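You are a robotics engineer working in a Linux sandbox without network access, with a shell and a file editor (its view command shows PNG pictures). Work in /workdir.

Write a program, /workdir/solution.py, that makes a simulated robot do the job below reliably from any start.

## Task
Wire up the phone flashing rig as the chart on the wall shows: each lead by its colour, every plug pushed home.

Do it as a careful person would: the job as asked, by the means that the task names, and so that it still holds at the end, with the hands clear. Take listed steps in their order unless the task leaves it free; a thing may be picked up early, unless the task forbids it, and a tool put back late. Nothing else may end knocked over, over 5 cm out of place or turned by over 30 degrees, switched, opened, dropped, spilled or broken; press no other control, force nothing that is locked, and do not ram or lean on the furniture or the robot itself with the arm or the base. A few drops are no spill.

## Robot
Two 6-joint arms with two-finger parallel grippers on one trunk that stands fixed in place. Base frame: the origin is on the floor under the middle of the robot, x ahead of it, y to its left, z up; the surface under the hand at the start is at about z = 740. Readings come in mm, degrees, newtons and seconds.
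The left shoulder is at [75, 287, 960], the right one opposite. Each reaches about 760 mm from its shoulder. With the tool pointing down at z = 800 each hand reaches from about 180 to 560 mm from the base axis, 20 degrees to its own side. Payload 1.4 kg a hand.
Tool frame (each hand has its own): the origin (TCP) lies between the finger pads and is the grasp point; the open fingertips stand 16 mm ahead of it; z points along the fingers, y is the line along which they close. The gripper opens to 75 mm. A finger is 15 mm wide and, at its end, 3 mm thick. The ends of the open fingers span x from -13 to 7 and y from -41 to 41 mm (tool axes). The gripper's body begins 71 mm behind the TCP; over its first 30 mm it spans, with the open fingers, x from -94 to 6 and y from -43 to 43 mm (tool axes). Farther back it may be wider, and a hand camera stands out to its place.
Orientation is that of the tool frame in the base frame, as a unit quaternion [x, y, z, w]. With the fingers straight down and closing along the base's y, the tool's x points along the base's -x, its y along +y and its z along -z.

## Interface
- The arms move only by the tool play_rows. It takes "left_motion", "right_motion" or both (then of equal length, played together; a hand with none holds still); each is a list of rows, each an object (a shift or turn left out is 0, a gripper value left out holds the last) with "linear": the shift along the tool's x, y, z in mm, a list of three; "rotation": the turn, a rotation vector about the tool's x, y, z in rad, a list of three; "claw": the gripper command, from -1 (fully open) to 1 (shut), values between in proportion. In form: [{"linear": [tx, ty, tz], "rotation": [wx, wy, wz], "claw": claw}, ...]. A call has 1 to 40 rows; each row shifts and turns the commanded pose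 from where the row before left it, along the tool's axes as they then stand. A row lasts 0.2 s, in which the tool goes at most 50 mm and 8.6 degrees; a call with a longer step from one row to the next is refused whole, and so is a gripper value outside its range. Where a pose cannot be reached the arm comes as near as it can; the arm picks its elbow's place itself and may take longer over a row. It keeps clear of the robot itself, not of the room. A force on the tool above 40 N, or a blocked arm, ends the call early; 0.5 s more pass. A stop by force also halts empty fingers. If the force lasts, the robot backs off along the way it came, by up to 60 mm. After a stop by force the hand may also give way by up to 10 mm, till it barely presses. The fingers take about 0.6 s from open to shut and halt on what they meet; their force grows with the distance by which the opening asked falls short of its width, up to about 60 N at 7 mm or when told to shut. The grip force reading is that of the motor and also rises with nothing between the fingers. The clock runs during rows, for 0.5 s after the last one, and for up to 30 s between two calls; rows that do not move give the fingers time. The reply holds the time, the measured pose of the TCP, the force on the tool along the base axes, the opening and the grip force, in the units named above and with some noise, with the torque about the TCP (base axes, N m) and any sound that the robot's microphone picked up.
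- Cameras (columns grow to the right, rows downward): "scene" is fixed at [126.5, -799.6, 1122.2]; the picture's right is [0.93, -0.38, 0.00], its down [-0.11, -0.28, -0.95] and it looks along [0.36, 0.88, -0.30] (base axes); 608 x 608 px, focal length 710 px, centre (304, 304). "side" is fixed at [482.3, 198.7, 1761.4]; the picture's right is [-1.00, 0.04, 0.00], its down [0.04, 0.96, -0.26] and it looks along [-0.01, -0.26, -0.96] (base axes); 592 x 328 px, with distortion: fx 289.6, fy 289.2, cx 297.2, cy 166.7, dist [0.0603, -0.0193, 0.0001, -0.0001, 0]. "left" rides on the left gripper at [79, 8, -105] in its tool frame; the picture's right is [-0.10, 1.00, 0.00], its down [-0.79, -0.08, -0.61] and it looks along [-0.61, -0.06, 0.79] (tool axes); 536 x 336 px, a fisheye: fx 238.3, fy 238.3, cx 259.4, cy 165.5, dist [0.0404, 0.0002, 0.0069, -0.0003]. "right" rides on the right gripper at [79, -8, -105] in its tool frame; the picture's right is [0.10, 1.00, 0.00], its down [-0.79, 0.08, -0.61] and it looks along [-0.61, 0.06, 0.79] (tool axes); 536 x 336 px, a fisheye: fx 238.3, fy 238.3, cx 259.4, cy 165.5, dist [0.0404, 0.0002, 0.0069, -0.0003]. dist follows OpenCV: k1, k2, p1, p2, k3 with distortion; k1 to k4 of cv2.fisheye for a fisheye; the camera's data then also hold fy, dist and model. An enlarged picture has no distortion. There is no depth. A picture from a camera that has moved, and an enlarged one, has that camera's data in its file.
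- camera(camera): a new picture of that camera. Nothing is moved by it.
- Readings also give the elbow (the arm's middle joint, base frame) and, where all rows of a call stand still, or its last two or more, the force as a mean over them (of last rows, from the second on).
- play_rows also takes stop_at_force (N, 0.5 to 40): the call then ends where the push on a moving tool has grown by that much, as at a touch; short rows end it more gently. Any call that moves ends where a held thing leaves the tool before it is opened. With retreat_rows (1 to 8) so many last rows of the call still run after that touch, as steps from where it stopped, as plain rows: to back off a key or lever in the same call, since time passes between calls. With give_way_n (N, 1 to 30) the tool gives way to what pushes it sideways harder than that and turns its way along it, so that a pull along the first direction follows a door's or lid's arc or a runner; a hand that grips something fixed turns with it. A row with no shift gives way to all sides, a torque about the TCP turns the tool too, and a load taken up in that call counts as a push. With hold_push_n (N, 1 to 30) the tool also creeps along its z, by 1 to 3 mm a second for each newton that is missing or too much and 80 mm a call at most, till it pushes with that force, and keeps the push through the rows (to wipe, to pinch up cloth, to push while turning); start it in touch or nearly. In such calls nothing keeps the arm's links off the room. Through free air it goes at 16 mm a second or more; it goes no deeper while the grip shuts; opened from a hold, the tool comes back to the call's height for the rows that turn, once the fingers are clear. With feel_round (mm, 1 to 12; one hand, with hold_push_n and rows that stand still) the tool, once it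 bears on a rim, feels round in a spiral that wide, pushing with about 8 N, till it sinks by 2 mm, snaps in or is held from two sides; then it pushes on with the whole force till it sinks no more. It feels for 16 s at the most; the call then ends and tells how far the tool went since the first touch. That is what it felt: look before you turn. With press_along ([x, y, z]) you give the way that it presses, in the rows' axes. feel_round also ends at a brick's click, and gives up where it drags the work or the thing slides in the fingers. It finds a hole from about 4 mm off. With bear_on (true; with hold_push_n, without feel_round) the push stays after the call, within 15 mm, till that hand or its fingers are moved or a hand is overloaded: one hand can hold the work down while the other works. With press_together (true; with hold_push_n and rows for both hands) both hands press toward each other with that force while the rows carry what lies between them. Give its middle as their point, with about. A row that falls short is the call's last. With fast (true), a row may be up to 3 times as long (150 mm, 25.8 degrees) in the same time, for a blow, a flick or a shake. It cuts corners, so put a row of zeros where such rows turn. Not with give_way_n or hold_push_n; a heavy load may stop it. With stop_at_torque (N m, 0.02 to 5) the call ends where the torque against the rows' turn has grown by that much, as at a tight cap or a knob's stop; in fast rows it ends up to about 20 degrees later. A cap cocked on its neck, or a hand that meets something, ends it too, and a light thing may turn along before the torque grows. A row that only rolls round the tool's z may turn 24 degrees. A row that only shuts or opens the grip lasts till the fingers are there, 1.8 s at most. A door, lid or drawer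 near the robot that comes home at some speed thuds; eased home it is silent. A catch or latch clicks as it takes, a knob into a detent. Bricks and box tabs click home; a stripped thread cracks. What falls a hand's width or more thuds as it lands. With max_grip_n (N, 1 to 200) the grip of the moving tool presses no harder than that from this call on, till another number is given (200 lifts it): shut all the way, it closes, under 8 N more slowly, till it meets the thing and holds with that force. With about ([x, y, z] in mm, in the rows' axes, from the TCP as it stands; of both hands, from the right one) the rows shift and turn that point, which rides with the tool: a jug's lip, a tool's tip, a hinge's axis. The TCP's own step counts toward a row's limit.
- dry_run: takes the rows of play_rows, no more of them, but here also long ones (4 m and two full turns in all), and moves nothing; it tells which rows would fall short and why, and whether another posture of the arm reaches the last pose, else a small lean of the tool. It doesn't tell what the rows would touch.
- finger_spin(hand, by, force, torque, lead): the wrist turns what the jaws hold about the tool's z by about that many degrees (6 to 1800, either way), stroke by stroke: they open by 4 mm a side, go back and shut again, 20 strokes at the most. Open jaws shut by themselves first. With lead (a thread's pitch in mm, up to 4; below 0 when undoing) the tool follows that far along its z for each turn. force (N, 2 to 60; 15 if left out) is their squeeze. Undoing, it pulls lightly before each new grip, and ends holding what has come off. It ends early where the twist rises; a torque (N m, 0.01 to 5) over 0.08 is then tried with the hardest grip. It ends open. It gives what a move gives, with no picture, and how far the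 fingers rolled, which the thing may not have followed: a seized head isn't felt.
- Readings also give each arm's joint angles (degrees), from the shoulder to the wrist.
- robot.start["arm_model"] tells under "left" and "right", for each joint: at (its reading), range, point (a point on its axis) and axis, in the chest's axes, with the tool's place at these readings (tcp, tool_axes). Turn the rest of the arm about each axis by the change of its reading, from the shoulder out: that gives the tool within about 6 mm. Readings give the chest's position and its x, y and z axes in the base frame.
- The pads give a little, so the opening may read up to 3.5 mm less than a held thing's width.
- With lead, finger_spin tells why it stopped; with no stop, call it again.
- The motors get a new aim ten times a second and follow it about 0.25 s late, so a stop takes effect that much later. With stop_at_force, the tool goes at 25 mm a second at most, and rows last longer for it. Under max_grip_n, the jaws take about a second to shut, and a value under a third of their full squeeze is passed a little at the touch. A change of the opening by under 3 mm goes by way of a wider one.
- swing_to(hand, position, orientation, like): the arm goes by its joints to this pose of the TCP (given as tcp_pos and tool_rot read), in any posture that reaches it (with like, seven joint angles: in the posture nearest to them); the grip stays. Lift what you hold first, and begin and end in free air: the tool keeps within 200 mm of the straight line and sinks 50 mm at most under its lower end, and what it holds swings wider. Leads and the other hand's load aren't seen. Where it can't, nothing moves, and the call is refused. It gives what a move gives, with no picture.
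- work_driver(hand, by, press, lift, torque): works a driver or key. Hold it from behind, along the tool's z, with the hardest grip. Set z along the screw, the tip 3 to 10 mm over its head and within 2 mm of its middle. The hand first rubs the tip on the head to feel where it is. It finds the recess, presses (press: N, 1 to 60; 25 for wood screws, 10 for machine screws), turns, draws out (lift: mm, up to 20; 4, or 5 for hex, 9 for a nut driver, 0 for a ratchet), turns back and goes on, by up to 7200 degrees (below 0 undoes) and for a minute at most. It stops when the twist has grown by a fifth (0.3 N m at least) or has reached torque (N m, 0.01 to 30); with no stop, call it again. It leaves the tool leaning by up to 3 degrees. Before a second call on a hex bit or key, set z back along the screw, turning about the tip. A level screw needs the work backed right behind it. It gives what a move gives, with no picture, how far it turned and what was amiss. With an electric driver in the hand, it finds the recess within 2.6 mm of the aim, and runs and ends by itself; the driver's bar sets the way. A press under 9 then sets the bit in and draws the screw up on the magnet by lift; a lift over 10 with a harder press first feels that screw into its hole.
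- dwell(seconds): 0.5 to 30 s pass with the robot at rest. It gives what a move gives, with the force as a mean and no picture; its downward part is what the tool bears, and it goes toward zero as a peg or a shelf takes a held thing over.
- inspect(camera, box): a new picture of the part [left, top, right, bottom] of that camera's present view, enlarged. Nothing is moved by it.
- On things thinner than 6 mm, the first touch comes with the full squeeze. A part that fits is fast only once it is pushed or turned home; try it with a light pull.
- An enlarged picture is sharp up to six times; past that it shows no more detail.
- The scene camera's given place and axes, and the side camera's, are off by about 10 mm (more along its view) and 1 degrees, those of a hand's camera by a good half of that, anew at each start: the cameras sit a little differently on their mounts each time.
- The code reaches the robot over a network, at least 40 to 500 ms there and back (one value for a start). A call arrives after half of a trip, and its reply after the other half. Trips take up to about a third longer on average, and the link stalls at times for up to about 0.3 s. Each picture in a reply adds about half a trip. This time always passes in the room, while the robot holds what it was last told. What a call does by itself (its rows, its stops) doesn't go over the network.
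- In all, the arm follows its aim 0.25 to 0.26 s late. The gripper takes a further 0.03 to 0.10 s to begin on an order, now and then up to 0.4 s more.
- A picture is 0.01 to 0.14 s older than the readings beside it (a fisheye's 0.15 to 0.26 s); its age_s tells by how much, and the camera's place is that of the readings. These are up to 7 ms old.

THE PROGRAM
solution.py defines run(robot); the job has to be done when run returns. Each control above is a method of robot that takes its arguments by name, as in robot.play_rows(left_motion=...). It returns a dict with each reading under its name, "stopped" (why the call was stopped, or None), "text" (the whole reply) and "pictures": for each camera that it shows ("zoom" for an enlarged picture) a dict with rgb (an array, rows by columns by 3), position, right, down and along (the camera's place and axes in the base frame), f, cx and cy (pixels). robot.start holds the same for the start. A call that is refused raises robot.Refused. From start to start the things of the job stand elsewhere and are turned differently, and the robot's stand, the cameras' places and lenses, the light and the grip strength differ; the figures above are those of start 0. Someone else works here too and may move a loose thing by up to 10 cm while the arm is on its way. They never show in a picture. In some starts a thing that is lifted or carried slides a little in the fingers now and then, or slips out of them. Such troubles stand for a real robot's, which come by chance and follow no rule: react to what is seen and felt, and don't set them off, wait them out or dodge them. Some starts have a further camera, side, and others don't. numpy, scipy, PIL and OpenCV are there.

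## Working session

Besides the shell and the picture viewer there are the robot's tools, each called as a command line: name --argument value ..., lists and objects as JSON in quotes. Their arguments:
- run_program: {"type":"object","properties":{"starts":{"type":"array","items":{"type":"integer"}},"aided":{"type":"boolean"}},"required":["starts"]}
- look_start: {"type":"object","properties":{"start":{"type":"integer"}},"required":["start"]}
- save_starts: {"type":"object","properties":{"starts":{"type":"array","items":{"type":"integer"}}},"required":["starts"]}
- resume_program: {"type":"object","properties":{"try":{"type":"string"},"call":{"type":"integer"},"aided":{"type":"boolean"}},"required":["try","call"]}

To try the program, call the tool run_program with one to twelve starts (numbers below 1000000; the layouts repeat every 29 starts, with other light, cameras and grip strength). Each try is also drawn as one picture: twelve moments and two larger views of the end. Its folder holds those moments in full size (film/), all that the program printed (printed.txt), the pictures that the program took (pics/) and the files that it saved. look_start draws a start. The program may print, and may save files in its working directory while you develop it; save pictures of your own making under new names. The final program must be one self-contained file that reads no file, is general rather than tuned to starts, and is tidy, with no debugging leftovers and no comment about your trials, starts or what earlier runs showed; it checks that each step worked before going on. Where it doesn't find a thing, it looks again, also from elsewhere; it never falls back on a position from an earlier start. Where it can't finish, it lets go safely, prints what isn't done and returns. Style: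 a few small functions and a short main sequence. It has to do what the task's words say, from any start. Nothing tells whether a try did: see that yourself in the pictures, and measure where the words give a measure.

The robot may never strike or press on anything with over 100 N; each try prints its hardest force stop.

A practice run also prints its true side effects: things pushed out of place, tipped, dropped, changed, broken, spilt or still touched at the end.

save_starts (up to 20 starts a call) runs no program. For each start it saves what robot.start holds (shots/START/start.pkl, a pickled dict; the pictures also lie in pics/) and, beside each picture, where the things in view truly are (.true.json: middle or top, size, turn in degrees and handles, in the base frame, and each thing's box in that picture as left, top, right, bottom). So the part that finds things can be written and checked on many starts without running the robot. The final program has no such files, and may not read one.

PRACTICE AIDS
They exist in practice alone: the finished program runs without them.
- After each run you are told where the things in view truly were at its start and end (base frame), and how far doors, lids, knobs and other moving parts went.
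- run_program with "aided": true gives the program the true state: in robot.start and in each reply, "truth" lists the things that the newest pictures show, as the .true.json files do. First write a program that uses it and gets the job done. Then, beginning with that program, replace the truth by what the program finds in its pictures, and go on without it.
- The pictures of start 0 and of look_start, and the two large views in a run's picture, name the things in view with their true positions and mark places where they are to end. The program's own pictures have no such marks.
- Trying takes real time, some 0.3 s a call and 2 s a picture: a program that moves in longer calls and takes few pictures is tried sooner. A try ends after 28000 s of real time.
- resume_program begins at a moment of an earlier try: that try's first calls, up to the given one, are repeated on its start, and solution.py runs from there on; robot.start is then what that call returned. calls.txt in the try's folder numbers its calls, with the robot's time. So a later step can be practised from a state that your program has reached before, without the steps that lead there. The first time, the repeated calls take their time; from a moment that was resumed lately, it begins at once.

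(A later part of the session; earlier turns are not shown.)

```bash
cd /workdir && wc -l src/*.py && cat src/h_take.py
```

```text
  112 src/a_head.py
  147 src/b_hand.py
  102 src/c_face.py
  108 src/d_calib.py
  196 src/e_plug.py
  111 src/f_plan.py
   62 src/g_find.py
  173 src/h_take.py
  224 src/i_insert.py
   53 src/x_main.py
   68 src/y_log.py
 1356 total


# ---------------------------------------------------------------- taking a plug

def squared(held):
    """A plug's pose in the tool's frame once the shutting fingers have centred it and turned it square to them."""
    along, across = held[:3, 0] * (1, 0, 1), (0, np.sign(held[1, 1]), 0)
    along /= np.linalg.norm(along)
    return np.r_[np.c_[along, across, np.cross(along, across), apply(held, (-17, 0, 0)) * (1, 0, 1) + 17 * along], [[0, 0, 0, 1]]]


def holds(hand, kind):
    return -3.6 < hand.reading('finger_gap') - kind.width < 0.5


def crowded(plan, colour, kind, place):
    """Whether another lead lies or hangs where the fingers would come down."""
    return any(plan.clutter(COLOURS - {colour}, place, -34, -6, kind.width / 2 + 9, height) > 25 for height in (0, 15, 30))


def sight_plug(rig, hand, socket, plug, tool):
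    """Come down over the plug, and see from two heights where it lies."""
    hand.travel(raised(plug @ tool, 70), 5)
    high = hand.zoom(around(plug, 40))
    log('high', hand, high, socket, plug)
    seen = Plan(high, rig.solids(), plug[:, 3], (70, 70)).plugs(socket.colour, socket.kind)
    seen, guess, found = [other for other in seen if distance(other, plug) < 25], plug, None
    if seen:
        found, eye = apply(inverse(plug), [seen[0][:3, 3], high.pose[:3, 3]])
        guess = plug @ pose(found - (found - eye) * np.clip(found[0], -14, 6) / (found - eye)[0])
    hand.move(raised(guess @ tool, 24), 2)
    low = hand.zoom(around(guess, 24))
    log('low', hand, low, socket, guess)
    fitted, share = fit_plug([high, low], socket.colour, socket.kind, guess, (2.5, 6, 5, 3, 3, 4), (5, 3, 2, 1))
    note('found', found, 'guess', twist(guess)[:3], 'fit', twist(fitted), share)
    if share < 0.35 and not seen:
        raise Trouble('the plug no longer shows where it lay')
    return flat(fitted) if share >= 0.35 else plug


def part_leads(hand, goal, height):
    """Come down with shut fingers to this height and open them there, so that no other lead gets between them."""
    gap = hand.reading('finger_gap')
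    hand.move(raised(goal, 45), 4)
    hand.grip(0)
    hand.move(raised(goal, height + 10), 2)
    hand.move(raised(goal, height), 1.2, tries=3)
    note('part', twist(inverse(goal) @ hand.pose()), hand.reading('force'))
    log('part', hand, hand.zoom(apply(hand.pose(), block(-30, 30, 30, 10, 10))))
    hand.grip(gap)


def pinch(hand, goal, gap):
    """Lower the fingertips lightly onto the table, and shut them toward this gap."""
    hand.move(raised(goal, 13), 1.2)
    for height in (7, 3, -1, -4):
        if hand.reading('force')[2] < 6:
            hand.move(raised(goal, height), tries=1)
    note('down', twist(inverse(goal) @ hand.pose()), hand.reading('force'))
    log('down', hand, hand.zoom(apply(hand.pose(), block(-30, 30, 30, 10, 10))))
    hand.grip(gap)
    note('gap', hand.reading('finger_gap'), hand.reading('force'))


def let_go(hand):
    hand.grip(min(75, hand.reading('finger_gap') + 14))
    hand.move(raised(hand.pose(), 50), step=10, tries=1)


def set_down(hand, goal):
    hand.move(raised(goal, 22), 4, 15, 3)
    for height in (10, 4):
        hand.move(raised(goal, height), tries=1)
    let_go(hand)


def free_spots(rig, socket, plug, plan, least):
    """Bare places on the table, at least so far off, from which the plug is easy to take, the nearest first."""
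    anchor, hands, steps = rig.place(partner(socket)), rig.pluggers(socket), range(-120, 121, 20)
    for x, y, turn in sorted(product(steps, steps, (0, 25, -25, 50, -50)), key=np.linalg.norm):
        spot = shifted(plug, (x, y, 0)) @ pose(turn=(0, 0, turn))
        if (np.hypot(x, y) > least and spot[0, 3] > 260 and plan.shows(spot)
                and rig.boxes['flasher'][1, 3] - 90 < spot[1, 3] < rig.boxes['meter'][1, 3] + 150
                and (partner(socket) not in rig.filled or distance(spot, anchor) < max(400, distance(plug, anchor)))
                and clearance(around(spot, 20), rig.solids()) > 25 and plan.clutter(COLOURS - {socket.colour}, spot, -45, 10, 26, 15) < 10
                and any(rig.grasps(hands, socket.kind, spot, PLUGGING_GRASPS[:3], 15))):
            yield spot


def tows(rig, socket, plug, plan):
    """Holds on a plug's lead, and where to draw them so that it follows away from the boxes. A plugged-in end stays slack."""
    anchor, found = rig.place(partner(socket)), []
    for place in plan.strands(socket.colour):
        reach = distance(place, plug)
        end = shifted(place, (place - plug)[:3, 3] * (40, 40, 0) / reach - (60, 0, 0))
        slack = partner(socket) not in rig.filled or distance(place, anchor) > reach + 40 and distance(end, anchor) + 1.5 * reach < 430
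        if slack and 35 < reach < 220 and end[0, 3] > 240:
            found.append((reach + 80 * sum(crowded(plan, socket.colour, LEAD, spot) for spot in (place, end)), place, end))
    return [(place, end) for _, place, end in sorted(found, key=lambda item: item[0])]


def moving_grasps(rig, kind, place, ends):
    """Ways to take a plug or a lead at this place and put it at one of these ends: the hand, its grasp and the end."""
    hands = sorted(rig.hands, key=lambda hand: -hand.sign * place[1, 3])
    for room in (12, 4):
        for hand, grasp in islice(rig.grasps(hands, kind, place, MOVING_GRASPS if kind in (BARREL, USB_A, USB_C) else UPRIGHT_GRASPS, room), 6):
            for end in ends:
                if any(rig.grasps([hand], kind, end, [grasp], 10)):
                    yield hand, grasp, end


def relays(rig, socket, plug, plan, least):
    """Ways to move a plug into the open, the best first: by its body to a free spot, else by its lead."""
    choices = [(socket.kind, plug, list(islice(free_spots(rig, socket, plug, plan, least), 12)))]
    if clearance(around(plug, 20), rig.solids()) < 50:
        choices += [(LEAD, place, [end]) for place, end in tows(rig, socket, plug, plan)]
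    for kind, place, ends in choices:
        for way in islice(moving_grasps(rig, kind, place, ends), 1):
            yield kind, place, *way


def transfer(rig, kind, place, hand, grasp, end, hemmed):
    """Take a plug or a lead at this place and put it down at the end."""
    start = place @ hold(kind, grasp)
    rig.call(hand).grip(opening(kind, grasp) + 3)
    hand.travel(raised(start, 60), 4)
    if hemmed:
        part_leads(hand, start, kind.height + 2)
    pinch(hand, start, 0.7 * min(kind.width, kind.height))
    goal = end @ inverse(place) @ hand.pose()
    hand.move(raised(hand.pose(), 20), step=8, tries=1)
    set_down(hand, goal)


def relay(rig, socket, plug, plan):
    """Move a plug that lies awkwardly, in another way if it has stayed put before; tells whether there was a way to."""
    tried = sum(distance(plug, other) < 15 for other in rig.moved)
    ways = list(islice(relays(rig, socket, plug, plan, 35 + 25 * (tried % 3)), tried + 1))
    if not ways:
        note('no relay')
        return False
    kind, place, hand, grasp, end = ways[tried % len(ways)]
    note('relay', hand.side, kind.width, twist(inverse(plug) @ place), grasp, 'to', twist(end @ inverse(place) @ plug), tried)
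    rig.moved.append(plug)
    transfer(rig, kind, place, hand, grasp, end, crowded(plan, socket.colour, kind, place))
    rig.hints[socket.colour].append(end @ inverse(place) @ plug)
    return True


def topple(rig, shape, plug):
    """Lay a plug that stands on its narrow side flat: take it by its upper half and lean it over, each time the other way."""
    plug, upper = upright(*plug[:2, 3], heading(plug), TABLE + shape.height / 2), pose((0, 0, 9))
    ends = [plug @ pose(turn=(roll * (-1) ** len(rig.moved), 0, 0)) @ upper for roll in (50, -50)]
    rig.moved.append(plug)
    for way in islice(moving_grasps(rig, shape, plug @ upper, ends), 1):
        note('topple', way[0].side, way[1], twist(inverse(plug) @ way[2]))
        transfer(rig, shape, plug @ upper, *way, False)


def reach_plug(rig, socket, failures):
    """The plug for this socket, a hand and a grasp for it, and whether other leads are in the way.
    A plug that cannot be taken where it lies, or has given trouble there, is moved first."""
    for moves in range(4):
        plug, plan = find_plug(rig, socket)
        way = next(rig.grasps(rig.pluggers(socket), socket.kind, plug, PLUGGING_GRASPS), None)
        hemmed = crowded(plan, socket.colour, socket.kind, plug)
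        awkward = way is None or not moves and failures + hemmed >= 2
        note('way', way and (way[0].side, tuple(way[1])), 'clutter', plan.clutter(COLOURS - {socket.colour}, plug, -28, -8, socket.kind.width / 2 + 7), 'over', hemmed)
        if not (awkward and moves < 3 and relay(rig, socket, plug, plan)):
            break
    if way is None:
        raise Trouble('its plug lies out of reach')
    return plug, *way, hemmed
```

```bash
cd /workdir && cat src/x_main.py src/y_log.py dev/edge.py
```

```text
# ---------------------------------------------------------------- the job

def free_hands(hands):
    """Open both hands and take them clear of the work."""
    for hand in hands:
        for step in (lambda: hand.grip(min(75, hand.reading('finger_gap') + 14)), lambda: rest(hand)):
            try:
                step()
            except Trouble as trouble:
                print(trouble)


def attempt(rig, step, socket, *more):
    """Do a step at a socket; if it goes wrong, let go and tell so."""
    note('=====', socket.label if step is connect else 'check ' + socket.label, rig.hands[0].robot.clock())
    try:
        step(rig, socket, *more)
        return True
    except Trouble as trouble:
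        note('TROUBLE', trouble)
        free_hands(rig.hands)
        return False


def wire(rig):
    """Fill the sockets, look them all over, and do again what is amiss."""
    failures = dict.fromkeys(CHART, 0)
    for _ in range(3):
        for socket, _ in product(CHART, range(3)):
            if socket not in rig.filled and not attempt(rig, connect, socket, failures[socket]):
                failures[socket] += 1
        for socket in sorted(rig.filled, key=lambda socket: rig.place(socket)[1, 3]):
            attempt(rig, secure, socket)
        if all(map(rig.filled.get, CHART)):
            return


def run(robot):
    robot = Counted(robot)
    hands, rig = (Hand(robot, 'left'), Hand(robot, 'right')), None
    try:
        rig = Rig(hands, survey(hands))
        wire(rig)
    except (Trouble, robot.Refused, TimeoutError) as trouble:
        print(f'Stopped: {trouble}')
    finally:
        robot.limit = 1e9
        dump(robot, cal=[(h.mount, h.offsets) for h in hands])
    free_hands(hands)
    missing = [f'{socket.colour} lead to {socket.label}' for socket in CHART if rig is None or not rig.filled.get(socket)]
    print(f'Not done: {", ".join(missing)}.' if missing else 'All four leads are plugged in as the chart shows.')


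import time
T0 = time.time()
LOG = []
CALLS = [0]


class Counted:
    def __init__(self, robot):
        self.robot, self.start, self.Refused, self.t, self.limit = robot, robot.start, robot.Refused, 0, 1900

    def clock(self):
        import time
        return f't={self.t} real={time.time() - T0:.0f} cpu={time.process_time():.0f}'

    def __getattr__(self, name):
        def call(**options):
            CALLS[0] += 1
            if self.t > self.limit: raise TimeoutError('dev time limit')
            reply = getattr(self.robot, name)(**options)
            self.t = reply.get('t', self.t)
            if reply.get('stopped') and 'sank' not in reply['stopped']: note('STOP', CALLS[0], reply['stopped'][:110])
            if reply.get('heard') and 'feel_round' not in options: note('HEARD', CALLS[0], reply['heard'])
            return reply
        return call


def log(tag, hand, picture, *more):
    more = tuple(m.label if isinstance(m, Socket) else m for m in more)
    LOG.append(dict(tag=tag, side=hand.side, data=dict(picture.data, rgb=cv2.imencode('.jpg', picture.rgb[..., ::-1], [cv2.IMWRITE_JPEG_QUALITY, 98, cv2.IMWRITE_JPEG_SAMPLING_FACTOR, cv2.IMWRITE_JPEG_SAMPLING_FACTOR_444])[1]), pose=picture.pose, joints=picture.joints, tool=picture.tool, call=CALLS[0], truth=hand.reply.get('truth'),
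                    true=hand.pose(), gap=hand.reading('finger_gap'), more=more, note=getattr(picture, 'note', None), score=getattr(picture, 'score', None)))
    if tag not in ('tips', 'sight', 'panel', 'over'): note(f'[{len(LOG) - 1} {tag}]')


def checkpoint(rig, **more):
    import pickle
    if 'socket' in more: more['socket'] = more['socket'][0]
    pickle.dump(dict(cal=[(h.mount, h.offsets) for h in rig.hands], boxes=rig.boxes,
                     filled={s.label: v for s, v in rig.filled.items()}, hints=rig.hints, **more), open(f'cp{CALLS[0]}.pkl', 'wb'))
    note(f'[cp{CALLS[0]}]')


def restore(robot, run, call):
    import pickle
    D = pickle.load(open(f'/workdir/runs/{run}/cp{call}.pkl', 'rb'))
    robot = Counted(robot)
    robot.start, CALLS[0] = pickle.load(open(f'/workdir/runs/{run}/log.pkl', 'rb'))['start'], call
    hands = Hand(robot, 'left'), Hand(robot, 'right')
    reply = robot.dwell(seconds=.5)
    for h, (m, o) in zip(hands, D['cal']):
        h.mount, h.offsets, h.reply = m, o, reply
    rig = Rig(hands, D['boxes'])
    rig.filled, rig.hints = {s: D['filled'][s.label] for s in CHART if s.label in D['filled']}, D['hints']
    if 'socket' in D: D['socket'] = [s for s in CHART if s.label == D['socket']][0]
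    if 'hand' in D: D['hand'] = hands[D['hand'] == 'right']
    return rig, D


def dump(robot, **more):
    import pickle
    pickle.dump(dict(log=LOG, start=robot.start, **more), open('log.pkl', 'wb'))


def note(*what):
    with np.printoptions(precision=1, suppress=True, linewidth=220), open('notes.txt', 'a') as file:
        print(*[round(float(w), 2) if isinstance(w, (float, np.floating)) else w for w in what], file=file, end=' ' if str(what[0])[0] == '[' and len(what) == 1 and isinstance(what[0], str) else '\n')



# ---------------------------------------------------------------- the job

def free_hands(hands):
    """Open both hands and take them clear of the work."""
    for hand in hands:
        for step in (lambda: hand.grip(min(75, hand.reading('finger_gap') + 14)), lambda: rest(hand)):
            try:
                step()
            except Trouble as trouble:
                print(trouble)


def attempt(rig, step, socket, *more):
    """Do a step at a socket; if it goes wrong, let go and tell so."""
    note('=====', socket.label if step is connect else 'check ' + socket.label, rig.hands[0].robot.clock())
    try:
        step(rig, socket, *more)
        return True
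    except Trouble as trouble:
        note('TROUBLE', trouble)
        free_hands(rig.hands)
        return False




class Flat(Exception):
    pass


def stop_carry(rig, hand, socket, held):
    note('RESULT flat grip', hand.reading('finger_gap'))
    let_go(hand)
    raise Flat


def run(robot):
    global carry
    robot = Counted(robot)
    robot.limit = 950
    hands = Hand(robot, 'left'), Hand(robot, 'right')
    try:
        rig = Rig(hands, survey(hands))
        first, second = ((CHART[5], CHART[6]), (CHART[5], CHART[6]), (CHART[4], CHART[7]))[round(robot.start['left_tcp_pos'][1] * 10) % 3]
        attempt(rig, connect, first, 0)
        carry = stop_carry
        for cycle in range(20):
            note('===== MAKE', second.label, robot.clock())
            try:
                plug, plan = find_plug(rig, second)
                upper, shape = pose((0, 0, 8)), second.kind._replace(tip=1)
                ends = [upright(*plug[:2, 3], heading(plug), TABLE + 13) @ pose(turn=(roll * (-1) ** cycle, 0, 0)) @ upper for roll in (72, -72)]
                for way in islice(moving_grasps(rig, shape, plug @ upper, ends), 1):
                    note('make', way[0].side, way[1], twist(inverse(plug) @ way[2]))
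                    transfer(rig, shape, plug @ upper, *way, False)
                    break
                else:
                    relay(rig, second, plug, plan)
                    continue
                for failures in range(4):
                    attempt(rig, connect, second, failures)
            except Flat:
                pass
            except Trouble as trouble:
                note('TROUBLE', trouble)
                free_hands(hands)
    except (Trouble, TimeoutError) as trouble:
        print(trouble)
    finally:
        dump(robot, cal=[(h.mount, h.offsets) for h in hands])
```

```bash
cd /workdir && cat src/a_head.py src/b_hand.py src/f_plan.py src/g_find.py
```

```text
"""Wire up the phone flashing rig: calibrate on the boxes, then fetch each plug and push it home by sight and feel."""
import base64
import lzma
from collections import namedtuple
from itertools import islice, product

import cv2
import numpy as np
from scipy.spatial.transform import Rotation

TABLE = 740.0
CLEAR = 890.0  # a tool at this height passes over the boxes
Box = namedtuple('Box', 'width depth height ink')
BOXES = {'meter': Box(120, 120, 95, -1), 'supply': Box(140, 140, 110, -1),
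         'cradle': Box(130, 140, 72, 1), 'flasher': Box(130, 120, 85, 1)}

# The print on the four front panels, 2 px a mm: 0 bare, 1 ink, 2 glass or trim.
PANELS = dict(zip(BOXES, np.frombuffer(lzma.decompress(base64.b64decode('''
@ATLAS@
''')), np.uint8).reshape(4, 184, 280)))


class Trouble(Exception):
    """A step did not work out."""


# ---------------------------------------------------------------- geometry

def pose(place=(0, 0, 0), turn=(0, 0, 0)):
    """The 4x4 pose at a place, turned by a rotation vector in degrees."""
    matrix = np.eye(4)
    matrix[:3, :3] = cv2.Rodrigues(np.radians(np.asarray(turn, float)))[0]
    matrix[:3, 3] = place
    return matrix


def twist(matrix):
    """A pose as six numbers: its place and its rotation vector in degrees."""
    return np.r_[matrix[:3, 3], Rotation.from_matrix(matrix[:3, :3]).as_rotvec(degrees=True)]


def nudge(six):
    return pose(six[:3], six[3:6])


def inverse(matrix):
    return np.linalg.inv(matrix)


def apply(matrix, points):
    return np.asarray(points, float) @ matrix[:3, :3].T + matrix[:3, 3]


def shifted(matrix, by):
    return pose(by) @ matrix


def raised(tool, height):
    """The tool's pose so far above this one. Fingers that lean to the side are drawn up along their lean."""
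    up = (0, 0, 1) - tool[2, 1] * tool[:3, 1]
    return shifted(tool, height * up / up[2])


def distance(one, other, axes=3):
    return np.linalg.norm(one[:axes, 3] - other[:axes, 3])


def heading(matrix):
    return np.degrees(np.arctan2(matrix[1, 0], matrix[0, 0]))


def upright(x, y, yaw, z=TABLE):
    return pose((x, y, z), (0, 0, yaw))


def aimed(place, yaw, tilt, lean=0):
    """The tool pointing down, tilted forward along the heading yaw and leaning to the side."""
    return pose(place, (0, 0, yaw)) @ pose(turn=(lean, 0, 0)) @ pose(turn=(0, 180 - tilt, 0))


def settle(misses, values, doubts, rounds=12):
    """Robust least squares. The misses come in units of their expected size; the values lie near 0, within their doubts."""
    values, prior = np.array(values, float), np.diag(1 / np.asarray(doubts, float))
    for turn in range(rounds):
        miss = misses(values)
        slopes = np.transpose([(misses(values + step) - miss) / 1e-3 for step in np.eye(len(values)) * 1e-3])
        scale = max(1.5, 2 * np.median(np.abs(miss)) * (turn < rounds / 2))
        weights = 1 / np.sqrt(1 + (miss / scale) ** 2)
        values -= np.linalg.lstsq(np.r_[slopes * weights[:, None], prior], np.r_[miss * weights, prior @ values], rcond=None)[0]
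    return values, misses(values)


class Picture:
    """A picture with the pose of its camera."""

    def __init__(self, data, place):
        self.data, self.rgb, self.pose = data, data['rgb'], place

    def project(self, points):
        local, data = apply(inverse(self.pose), points), self.data
        if data.get('model') == 'fisheye':
            radius = np.hypot(local[..., 0], local[..., 1]) + 1e-9
            angle = np.arctan2(radius, local[..., 2])
            scale = angle * np.polyval([*data['dist'][::-1], 1], angle ** 2) / radius
        else:
            scale = 1 / np.maximum(local[..., 2], 1)
        return local[..., :2] * scale[..., None] * data['f'] + (data['cx'], data['cy'])

    def sample(self, points):
        """The colours seen at a grid of points in space."""
        return cv2.remap(self.rgb, self.project(points).astype(np.float32), None, cv2.INTER_LINEAR)


# ---------------------------------------------------------------- the arms

def rows_for(motion, step):
    """The rows for a straight motion given in the tool's frame, at so many mm a row."""
    shift, turn = np.split(twist(motion), 2)
    count = int(np.clip(np.ceil(max(np.linalg.norm(shift) / step, np.linalg.norm(turn) / 7)), 1, 38))
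    return [{'linear': (shift @ pose(turn=turn * i / count)[:3, :3] / count).tolist(),
             'rotation': np.radians(turn / count).tolist()} for i in range(count)]


class Hand:
    """One arm with its camera. Its poses are the readings corrected by the calibration."""
    JOINTS = [0, 1, 3, 4, 5, 6]
    STIFFNESS = np.array([80, 80, 80, 10, 10, 10])  # N m a radian

    def __init__(self, robot, side):
        self.robot, self.side, self.reply = robot, side, robot.start
        self.sign = 1 if side == 'left' else -1
        model, chest = robot.start['arm_model'][side], np.array(robot.start['chest position'])
        self.zero, self.limits, self.axes, self.pivots = (
            np.array(model[key], float)[self.JOINTS] for key in ('at', 'range', 'axis', 'point'))
        self.pivots += chest
        self.axes /= np.linalg.norm(self.axes, axis=1)[:, None]
        self.flange = pose(chest + model['tcp'], Rotation.from_matrix(np.transpose(model['tool_axes'])).as_rotvec(True))
        data = robot.start['pictures'][side]
        self.lens = data
        self.nominal_mount = inverse(self.read_pose()) @ self.given_camera(data)
        self.mount, self.offsets = self.nominal_mount, np.zeros(6)

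    def reading(self, name):
        return self.reply[f'{self.side}_{name}']

    def joints(self):
        return np.array(self.reading('joint angles'))[self.JOINTS]

    def read_pose(self):
        return pose(self.reading('tcp_pos'), Rotation.from_quat(self.reading('tool_rot')).as_rotvec(True))

    @staticmethod
    def given_camera(data):
        axes = np.transpose([data['right'], data['down'], data['along']])
        return pose(data['position'], Rotation.from_matrix(axes).as_rotvec(True))

    def forward(self, joints):
        """The tool's pose at these joint angles, and how it moves per degree of each."""
        chain, lines = np.eye(4), []
        for axis, pivot, angle in zip(self.axes, self.pivots, joints - self.zero):
            lines.append((chain[:3, :3] @ axis, apply(chain, pivot)))
            turn = pose(turn=axis * angle)
            turn[:3, 3] = pivot - turn[:3, :3] @ pivot
            chain = chain @ turn
        tool = chain @ self.flange
        axes, pivots = np.transpose(lines, (1, 0, 2))
        return tool, np.c_[np.radians(np.cross(axes, tool[:3, 3] - pivots)), axes].T

    def solve(self, goal):
        """The joint readings that bring the tool to the goal, and the degrees left to the nearest joint limit."""
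        joints = np.array([0, 30, 90, 40, 90, 0.0])
        for _ in range(40):
            tool, jacobian = self.forward(joints + self.offsets)
            error = np.r_[goal[:3, 3] - tool[:3, 3], twist(goal @ inverse(tool))[3:]]
            if np.abs(error).max() < 0.01:
                return joints, min((joints - self.limits[:, 0]).min(), (self.limits[:, 1] - joints).min())
            step = np.linalg.lstsq(jacobian, error, rcond=None)[0]
            joints = joints + step * min(1, 20 / np.abs(step).max())
        return joints, -90

    def correction(self, joints, offsets):
        return self.forward(joints + offsets)[0] @ inverse(self.forward(joints)[0])

    def pose(self):
        return self.correction(self.joints(), self.offsets) @ self.read_pose()

    def play(self, rows, **options):
        self.reply = self.robot.play_rows(**{f'{self.side}_motion': rows}, **options)
        return self.reply['stopped']

    def heard(self, sound):
        return sound in str(self.reply.get('heard'))

    def rows_to(self, goal, step):
        end = inverse(self.correction(self.solve(goal)[0], self.offsets)) @ goal
        return rows_for(inverse(self.read_pose()) @ end, step)

    def head_for(self, goal, step):
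        """One straight move. It goes on slowly where something slid in the fingers, and after a first stop by force."""
        stops = []
        while stop := self.play(self.rows_to(goal, min(step, 10) if stops else step) + [{}]):
            stops.append(stop)
            if len(stops) > 8 or sum('left the tool' not in why for why in stops) > 1:
                raise Trouble(f'the {self.side} hand was stopped: {stop}')

    def move(self, goal, within=10.0, step=30.0, tries=5):
        """Go straight to the goal, and take up what the soft joints leave over."""
        for _ in range(tries):
            self.head_for(goal, step)
            miss = twist(inverse(goal) @ self.pose())
            if max(np.linalg.norm(miss[:3]), np.linalg.norm(miss[3:])) < within:
                return
            if np.linalg.norm(self.reading('force')) > 22:
                raise Trouble(f'the {self.side} hand is held back')

    def travel(self, goal, within=10.0):
        """Go to the goal by way of a height that clears the boxes."""
        for place in (self.pose(), goal):
            if place[2, 3] < CLEAR - 15:
                self.move(shifted(place, (0, 0, CLEAR - place[2, 3])), tries=1)
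        self.move(goal, within)

    def exert(self, force, point):
        """Push with this force at this point and stay in place: the command shifts by what the soft joints will give."""
        tool, jacobian = self.forward(self.joints())
        torque = np.cross(point - self.pose()[:3, 3], force) / 1000 + self.reading('torque')
        missing = np.r_[np.degrees(force + self.reading('force')) / 1000, torque]
        bent = self.forward(self.joints() + np.degrees(jacobian.T @ missing / self.STIFFNESS))[0]
        self.play(rows_for(inverse(tool) @ bent, 6) + [{}] * 2)

    def margin(self, *goals):
        """The degrees by which the joints stay within their limits, and short of a stretched elbow, at these goals."""
        return min(min(margin, joints[2] - 20) for joints, margin in map(self.solve, goals))

    def grip(self, gap):
        self.play([{'claw': float(1 - gap / 37.5)}, {}, {}])

    def picture(self, data):
        picture = Picture(data, self.pose() @ self.mount)
        picture.joints, picture.tool = self.joints(), self.read_pose()
        return picture

    def look(self):
        return self.picture(self.robot.camera(camera=self.side)['pictures'][self.side])

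    def box_round(self, points):
        """A square of the camera's view that takes in these points."""
        pixels = self.picture(self.lens).project(points)
        size = np.array(self.lens['rgb'].shape[1::-1])
        half = np.clip(np.ptp(pixels, axis=0).max() / 2, 40, size.min() / 2 - 1)
        middle = np.clip((pixels.min(0) + pixels.max(0)) / 2, half, size - half)
        return np.r_[middle - half, middle + half]

    def zoom(self, points):
        return self.picture(self.enlarge(self.box_round(points)))

    def enlarge(self, box):
        return self.robot.inspect(camera=self.side, box=[int(edge) for edge in box])['pictures']['zoom']


# ---------------------------------------------------------------- planning
# The wall chart, in the order of work: a lead that is plugged in at both ends hangs over the table as a loop,
# so the plugs that would lie under a loop come before it. A socket's gap is what shows between it and a plug that is home.
Socket = namedtuple('Socket', 'label colour kind box y z gap')
CHART = (Socket('meter OUT', 'orange', BARREL, 'meter', -33, 35.5, 0.6),
         Socket('meter IN', 'red', BARREL, 'meter', 33, 35.5, 0.4),
         Socket('supply DC', 'red', BARREL, 'supply', 37, 35.5, 0.4),
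         Socket('cradle BATTERY', 'orange', BARREL, 'cradle', 36.7, 25.5, 0.7),
         Socket('flasher POWER', 'white', USB_C, 'flasher', 35, 35.5, 1.2),
         Socket('flasher DATA', 'green', USB_A, 'flasher', -35, 35.5, 1.2),
         Socket('cradle PHONE', 'green', USB_C, 'cradle', -23.8, 63.3, 1.9),
         Socket('supply USB', 'white', USB_A, 'supply', -37, 35.5, 1.5))
HOISTS = {'flasher POWER': (-130, -90, 275), 'flasher DATA': (-70, -90, 330)}  # from the socket
Solid = namedtuple('Solid', 'place corners')
STAND = Solid(upright(0, 0, 0), block(-200, 165, 400, 0, 125))
Grasp = namedtuple('Grasp', 'tilt skew lean flipped')


def gripper(gap):
    """Points on the outside of the gripper, its wrist and its camera, in the tool's frame."""
    sections = ((16, -7, 3), (5, -18, 5), (-6, -29, 7), (-28, -51, 16), (-55, -94, 27), (-71, -94, 27))
    fingers = [(x, side * (gap / 2 + thick), z) for z, far, thick in sections for x in np.linspace(6, far, 4) for side in (-1, 1)]
    return np.array(fingers + list(product((6, -44, -94), (-45, 0, 45), (-72, -101, -180)))
                    + list(product((72, 102), (-22, 0, 22), (-103, -135))))


def clearance(points, solids):
    """How far these points stay from the nearest solid."""
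    gaps = []
    for place, corners in solids:
        local = apply(inverse(place), points)
        gaps.append(np.maximum(corners.min(0) - local, local - corners.max(0)).max(1).min())
    return min(gaps)


def hold(kind, grasp):
    """The tool's pose in the frame of a plug that lies on the table: its lower fingertip just reaches the table."""
    tilt, skew, lean, flipped = grasp
    back = 14 + 6 * tilt / 45 * (-1 if flipped else 1)
    rise = (kind.width / 2 + 3) * abs(np.sin(np.radians(lean))) - kind.height / 2
    return aimed((-back, 0, rise), skew + 180 * flipped, tilt, lean) @ pose((-min(6, tilt / 2), 0, -16))


def opening(kind, grasp):
    return kind.width + 9 + 0.4 * abs(grasp.skew)


GRASPS = sorted((Grasp(*values) for values in product((45, 38, 25, 10, -10), (0, 10, -10, 20, -20), (0, 12, -12), (0, 1))
                 if not (values[3] and values[0] > 10)),
                key=lambda grasp: 3 * (45 - grasp.tilt) + abs(grasp.skew) + abs(grasp.lean) ** 2 / 6 + 30 * grasp.flipped)
PLUGGING_GRASPS = [grasp for grasp in GRASPS if grasp.tilt >= 38]
MOVING_GRASPS = sorted(GRASPS, key=PLUGGING_GRASPS.__contains__)
UPRIGHT_GRASPS = [grasp for grasp in GRASPS if grasp.tilt < 38 and not grasp.lean]


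def partner(socket):
    """The socket for the other end of the same lead."""
    return next(other for other in CHART if other.colour == socket.colour and other != socket)


class Rig:
    """What is known of the bench."""

    def __init__(self, hands, boxes):
        self.hands, self.boxes, self.hints = hands, boxes, {colour: [] for colour in COLOURS}
        self.filled = {}  # the sockets that have a plug, and whether it is known to be home
        self.moved = []  # where plugs lay that had to be moved

    def place(self, socket):
        return self.boxes[socket.box] @ pose((0, socket.y, socket.z))

    def outward(self, socket):
        """1 if the socket lies to the left of its partner, else -1."""
        return np.sign(self.place(socket)[1, 3] - self.place(partner(socket))[1, 3])

    def solids(self, margin=0):
        boxes = [Solid(self.boxes[name], block(-margin, box.depth + margin, box.width / 2 + margin, 0, box.height + margin))
                 for name, box in BOXES.items()]
        return boxes + [Solid(self.place(socket), block(-45 - margin, 0, 9 + margin, -6 - margin, 6 + margin))
                        for socket in self.filled]

    def hoists(self, socket):
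        """Where the socket's plug is hoisted to on its way, if at all."""
        wanted = socket.label in HOISTS and partner(socket) not in self.filled
        return [pose(self.place(socket)[:3, 3] + HOISTS[socket.label], (0, 0, -20))] if wanted else []

    def pluggers(self, socket):
        """The hands that can put a plug into this socket, the one on its side first."""
        places = [self.place(socket) @ pose((-back, 0, 0)) for back in (-10, 70)] + self.hoists(socket)
        goals = [place @ hold(socket.kind, GRASPS[0]) for place in places]
        near, far = sorted(self.hands, key=lambda hand: -hand.sign * self.place(socket)[1, 3])
        return [near, far] if far.margin(*goals) > 15 else [near]

    def grasps(self, hands, kind, plug, choices, room=7):
        """The ways in which these hands can take the plug, the best first."""
        solids = self.solids() + [STAND]
        for grasp in choices:
            goal = plug @ hold(kind, grasp)
            if clearance(apply(goal, gripper(opening(kind, grasp))), solids) > room:
                margins = [hand.margin(goal, shifted(goal, (0, 0, CLEAR - goal[2, 3]))) for hand in hands]
                if max(margins) > room - 1:
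                    yield hands[np.argmax(np.minimum(margins, 20))], grasp

    def call(self, hand):
        """Clear the other hand away for this one."""
        for other in self.hands:
            if other is not hand and other.pose()[1, 3] * other.sign < 380:
                rest(other)
        return hand


# ---------------------------------------------------------------- finding a plug on the table
LOOKOUTS = list(product((430, 300), (380, 190, 0, -190, -380)))


def look_down(rig, socket, x, y):
    """Look at the table from above this place, and note the plugs that lie there."""
    goal = aimed((np.clip(x, 270, 440), np.clip(y, -420, 420), 930), 0, 0)
    able = [hand for hand in rig.pluggers(socket) if hand.margin(goal) > 15] or rig.hands
    hand = rig.call(max(able, key=lambda hand: hand.sign * y))
    hand.travel(goal)
    if hand.reading('finger_gap') < 70:
        hand.grip(75)
    picture = hand.look()
    plan, seen = Plan(picture, rig.solids(6), (400, picture.pose[1, 3]), (220, 220)), {}
    for colour in COLOURS:
        seen[colour] = [plug for plug in plan.plugs(colour, BARREL if colour in ('red', 'orange') else USB_C) if plug[0, 3] > 228]
        rig.hints[colour] = seen[colour] + [hint for hint in rig.hints[colour] if not plan.shows(hint)
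                                            and all(distance(hint, plug) > 50 for plug in seen[colour])]
    log('over', hand, picture, seen)
    return hand, plan, seen[socket.colour]


def flat(plug):
    return upright(plug[0, 3], plug[1, 3], heading(plug), plug[2, 3])


def examine(rig, hand, socket, rough):
    """Look closely at a plug: its pose if it fits the socket, else None."""
    picture = hand.zoom(around(rough, 45))
    plan, fits = Plan(picture, rig.solids(3), rough[:, 3], (70, 70)), []
    kinds = {end.kind for end in (socket, partner(socket)) if end not in rig.filled}
    for shape in kinds | {edgewise(socket.kind)}:
        for plug in plan.plugs(socket.colour, shape):
            if distance(plug, rough) < 40:
                plug, share = fit_plug([picture], socket.colour, shape, plug, (4, 4, 2, 2, 2, 8), slack=0.6 if len(kinds) == 1 else 0.1)
                fits.append((share, shape, plug) if shape in kinds else (share - 0.3, socket.kind, plug))
    share, kind, plug = max(fits, key=lambda fit: fit[0], default=(0, None, None))
    log('examine', hand, picture, socket, plug)
    note('examine', hand.side, [(round(float(f[0]), 2), f[1].width) for f in fits], None if plug is None else twist(plug))
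    return flat(plug) if share > 0.4 and kind == socket.kind else None


def find_plug(rig, socket):
    """A loose plug for the socket and the plan round it: looked for where one was last seen, then all over the table.
    Of two like plugs the socket gets the one on its own side, so that the lead is not wound round the others."""
    own, far = rig.place(socket)[1, 3], rig.place(partner(socket))[1, 3]
    side, choosy = rig.outward(socket), socket.kind == BARREL and partner(socket) not in rig.filled

    def likely(plugs):
        return [plug for plug in sorted(plugs, key=lambda plug: -side * plug[1, 3])
                if not choosy or side * (plug[1, 3] - (own + far) / 2) > -60]
    lookouts, tried = sorted(LOOKOUTS, key=lambda spot: abs(spot[1] - own - 150 * side) - spot[0] / 10), []
    while lookouts:
        hints = [hint for hint in likely(rig.hints[socket.colour]) if all(distance(hint, other) > 30 for other in tried)]
        tried += hints[:1]
        hand, plan, seen = look_down(rig, socket, *(hints[0][:2, 3] if hints else lookouts.pop(0)))
        for rough in likely(seen):
            plug = examine(rig, hand, socket, rough) if distance(rough, hand.pose(), 2) < 170 else None
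            if plug is not None:
                return plug, plan
    raise Trouble('its plug was not found')
```

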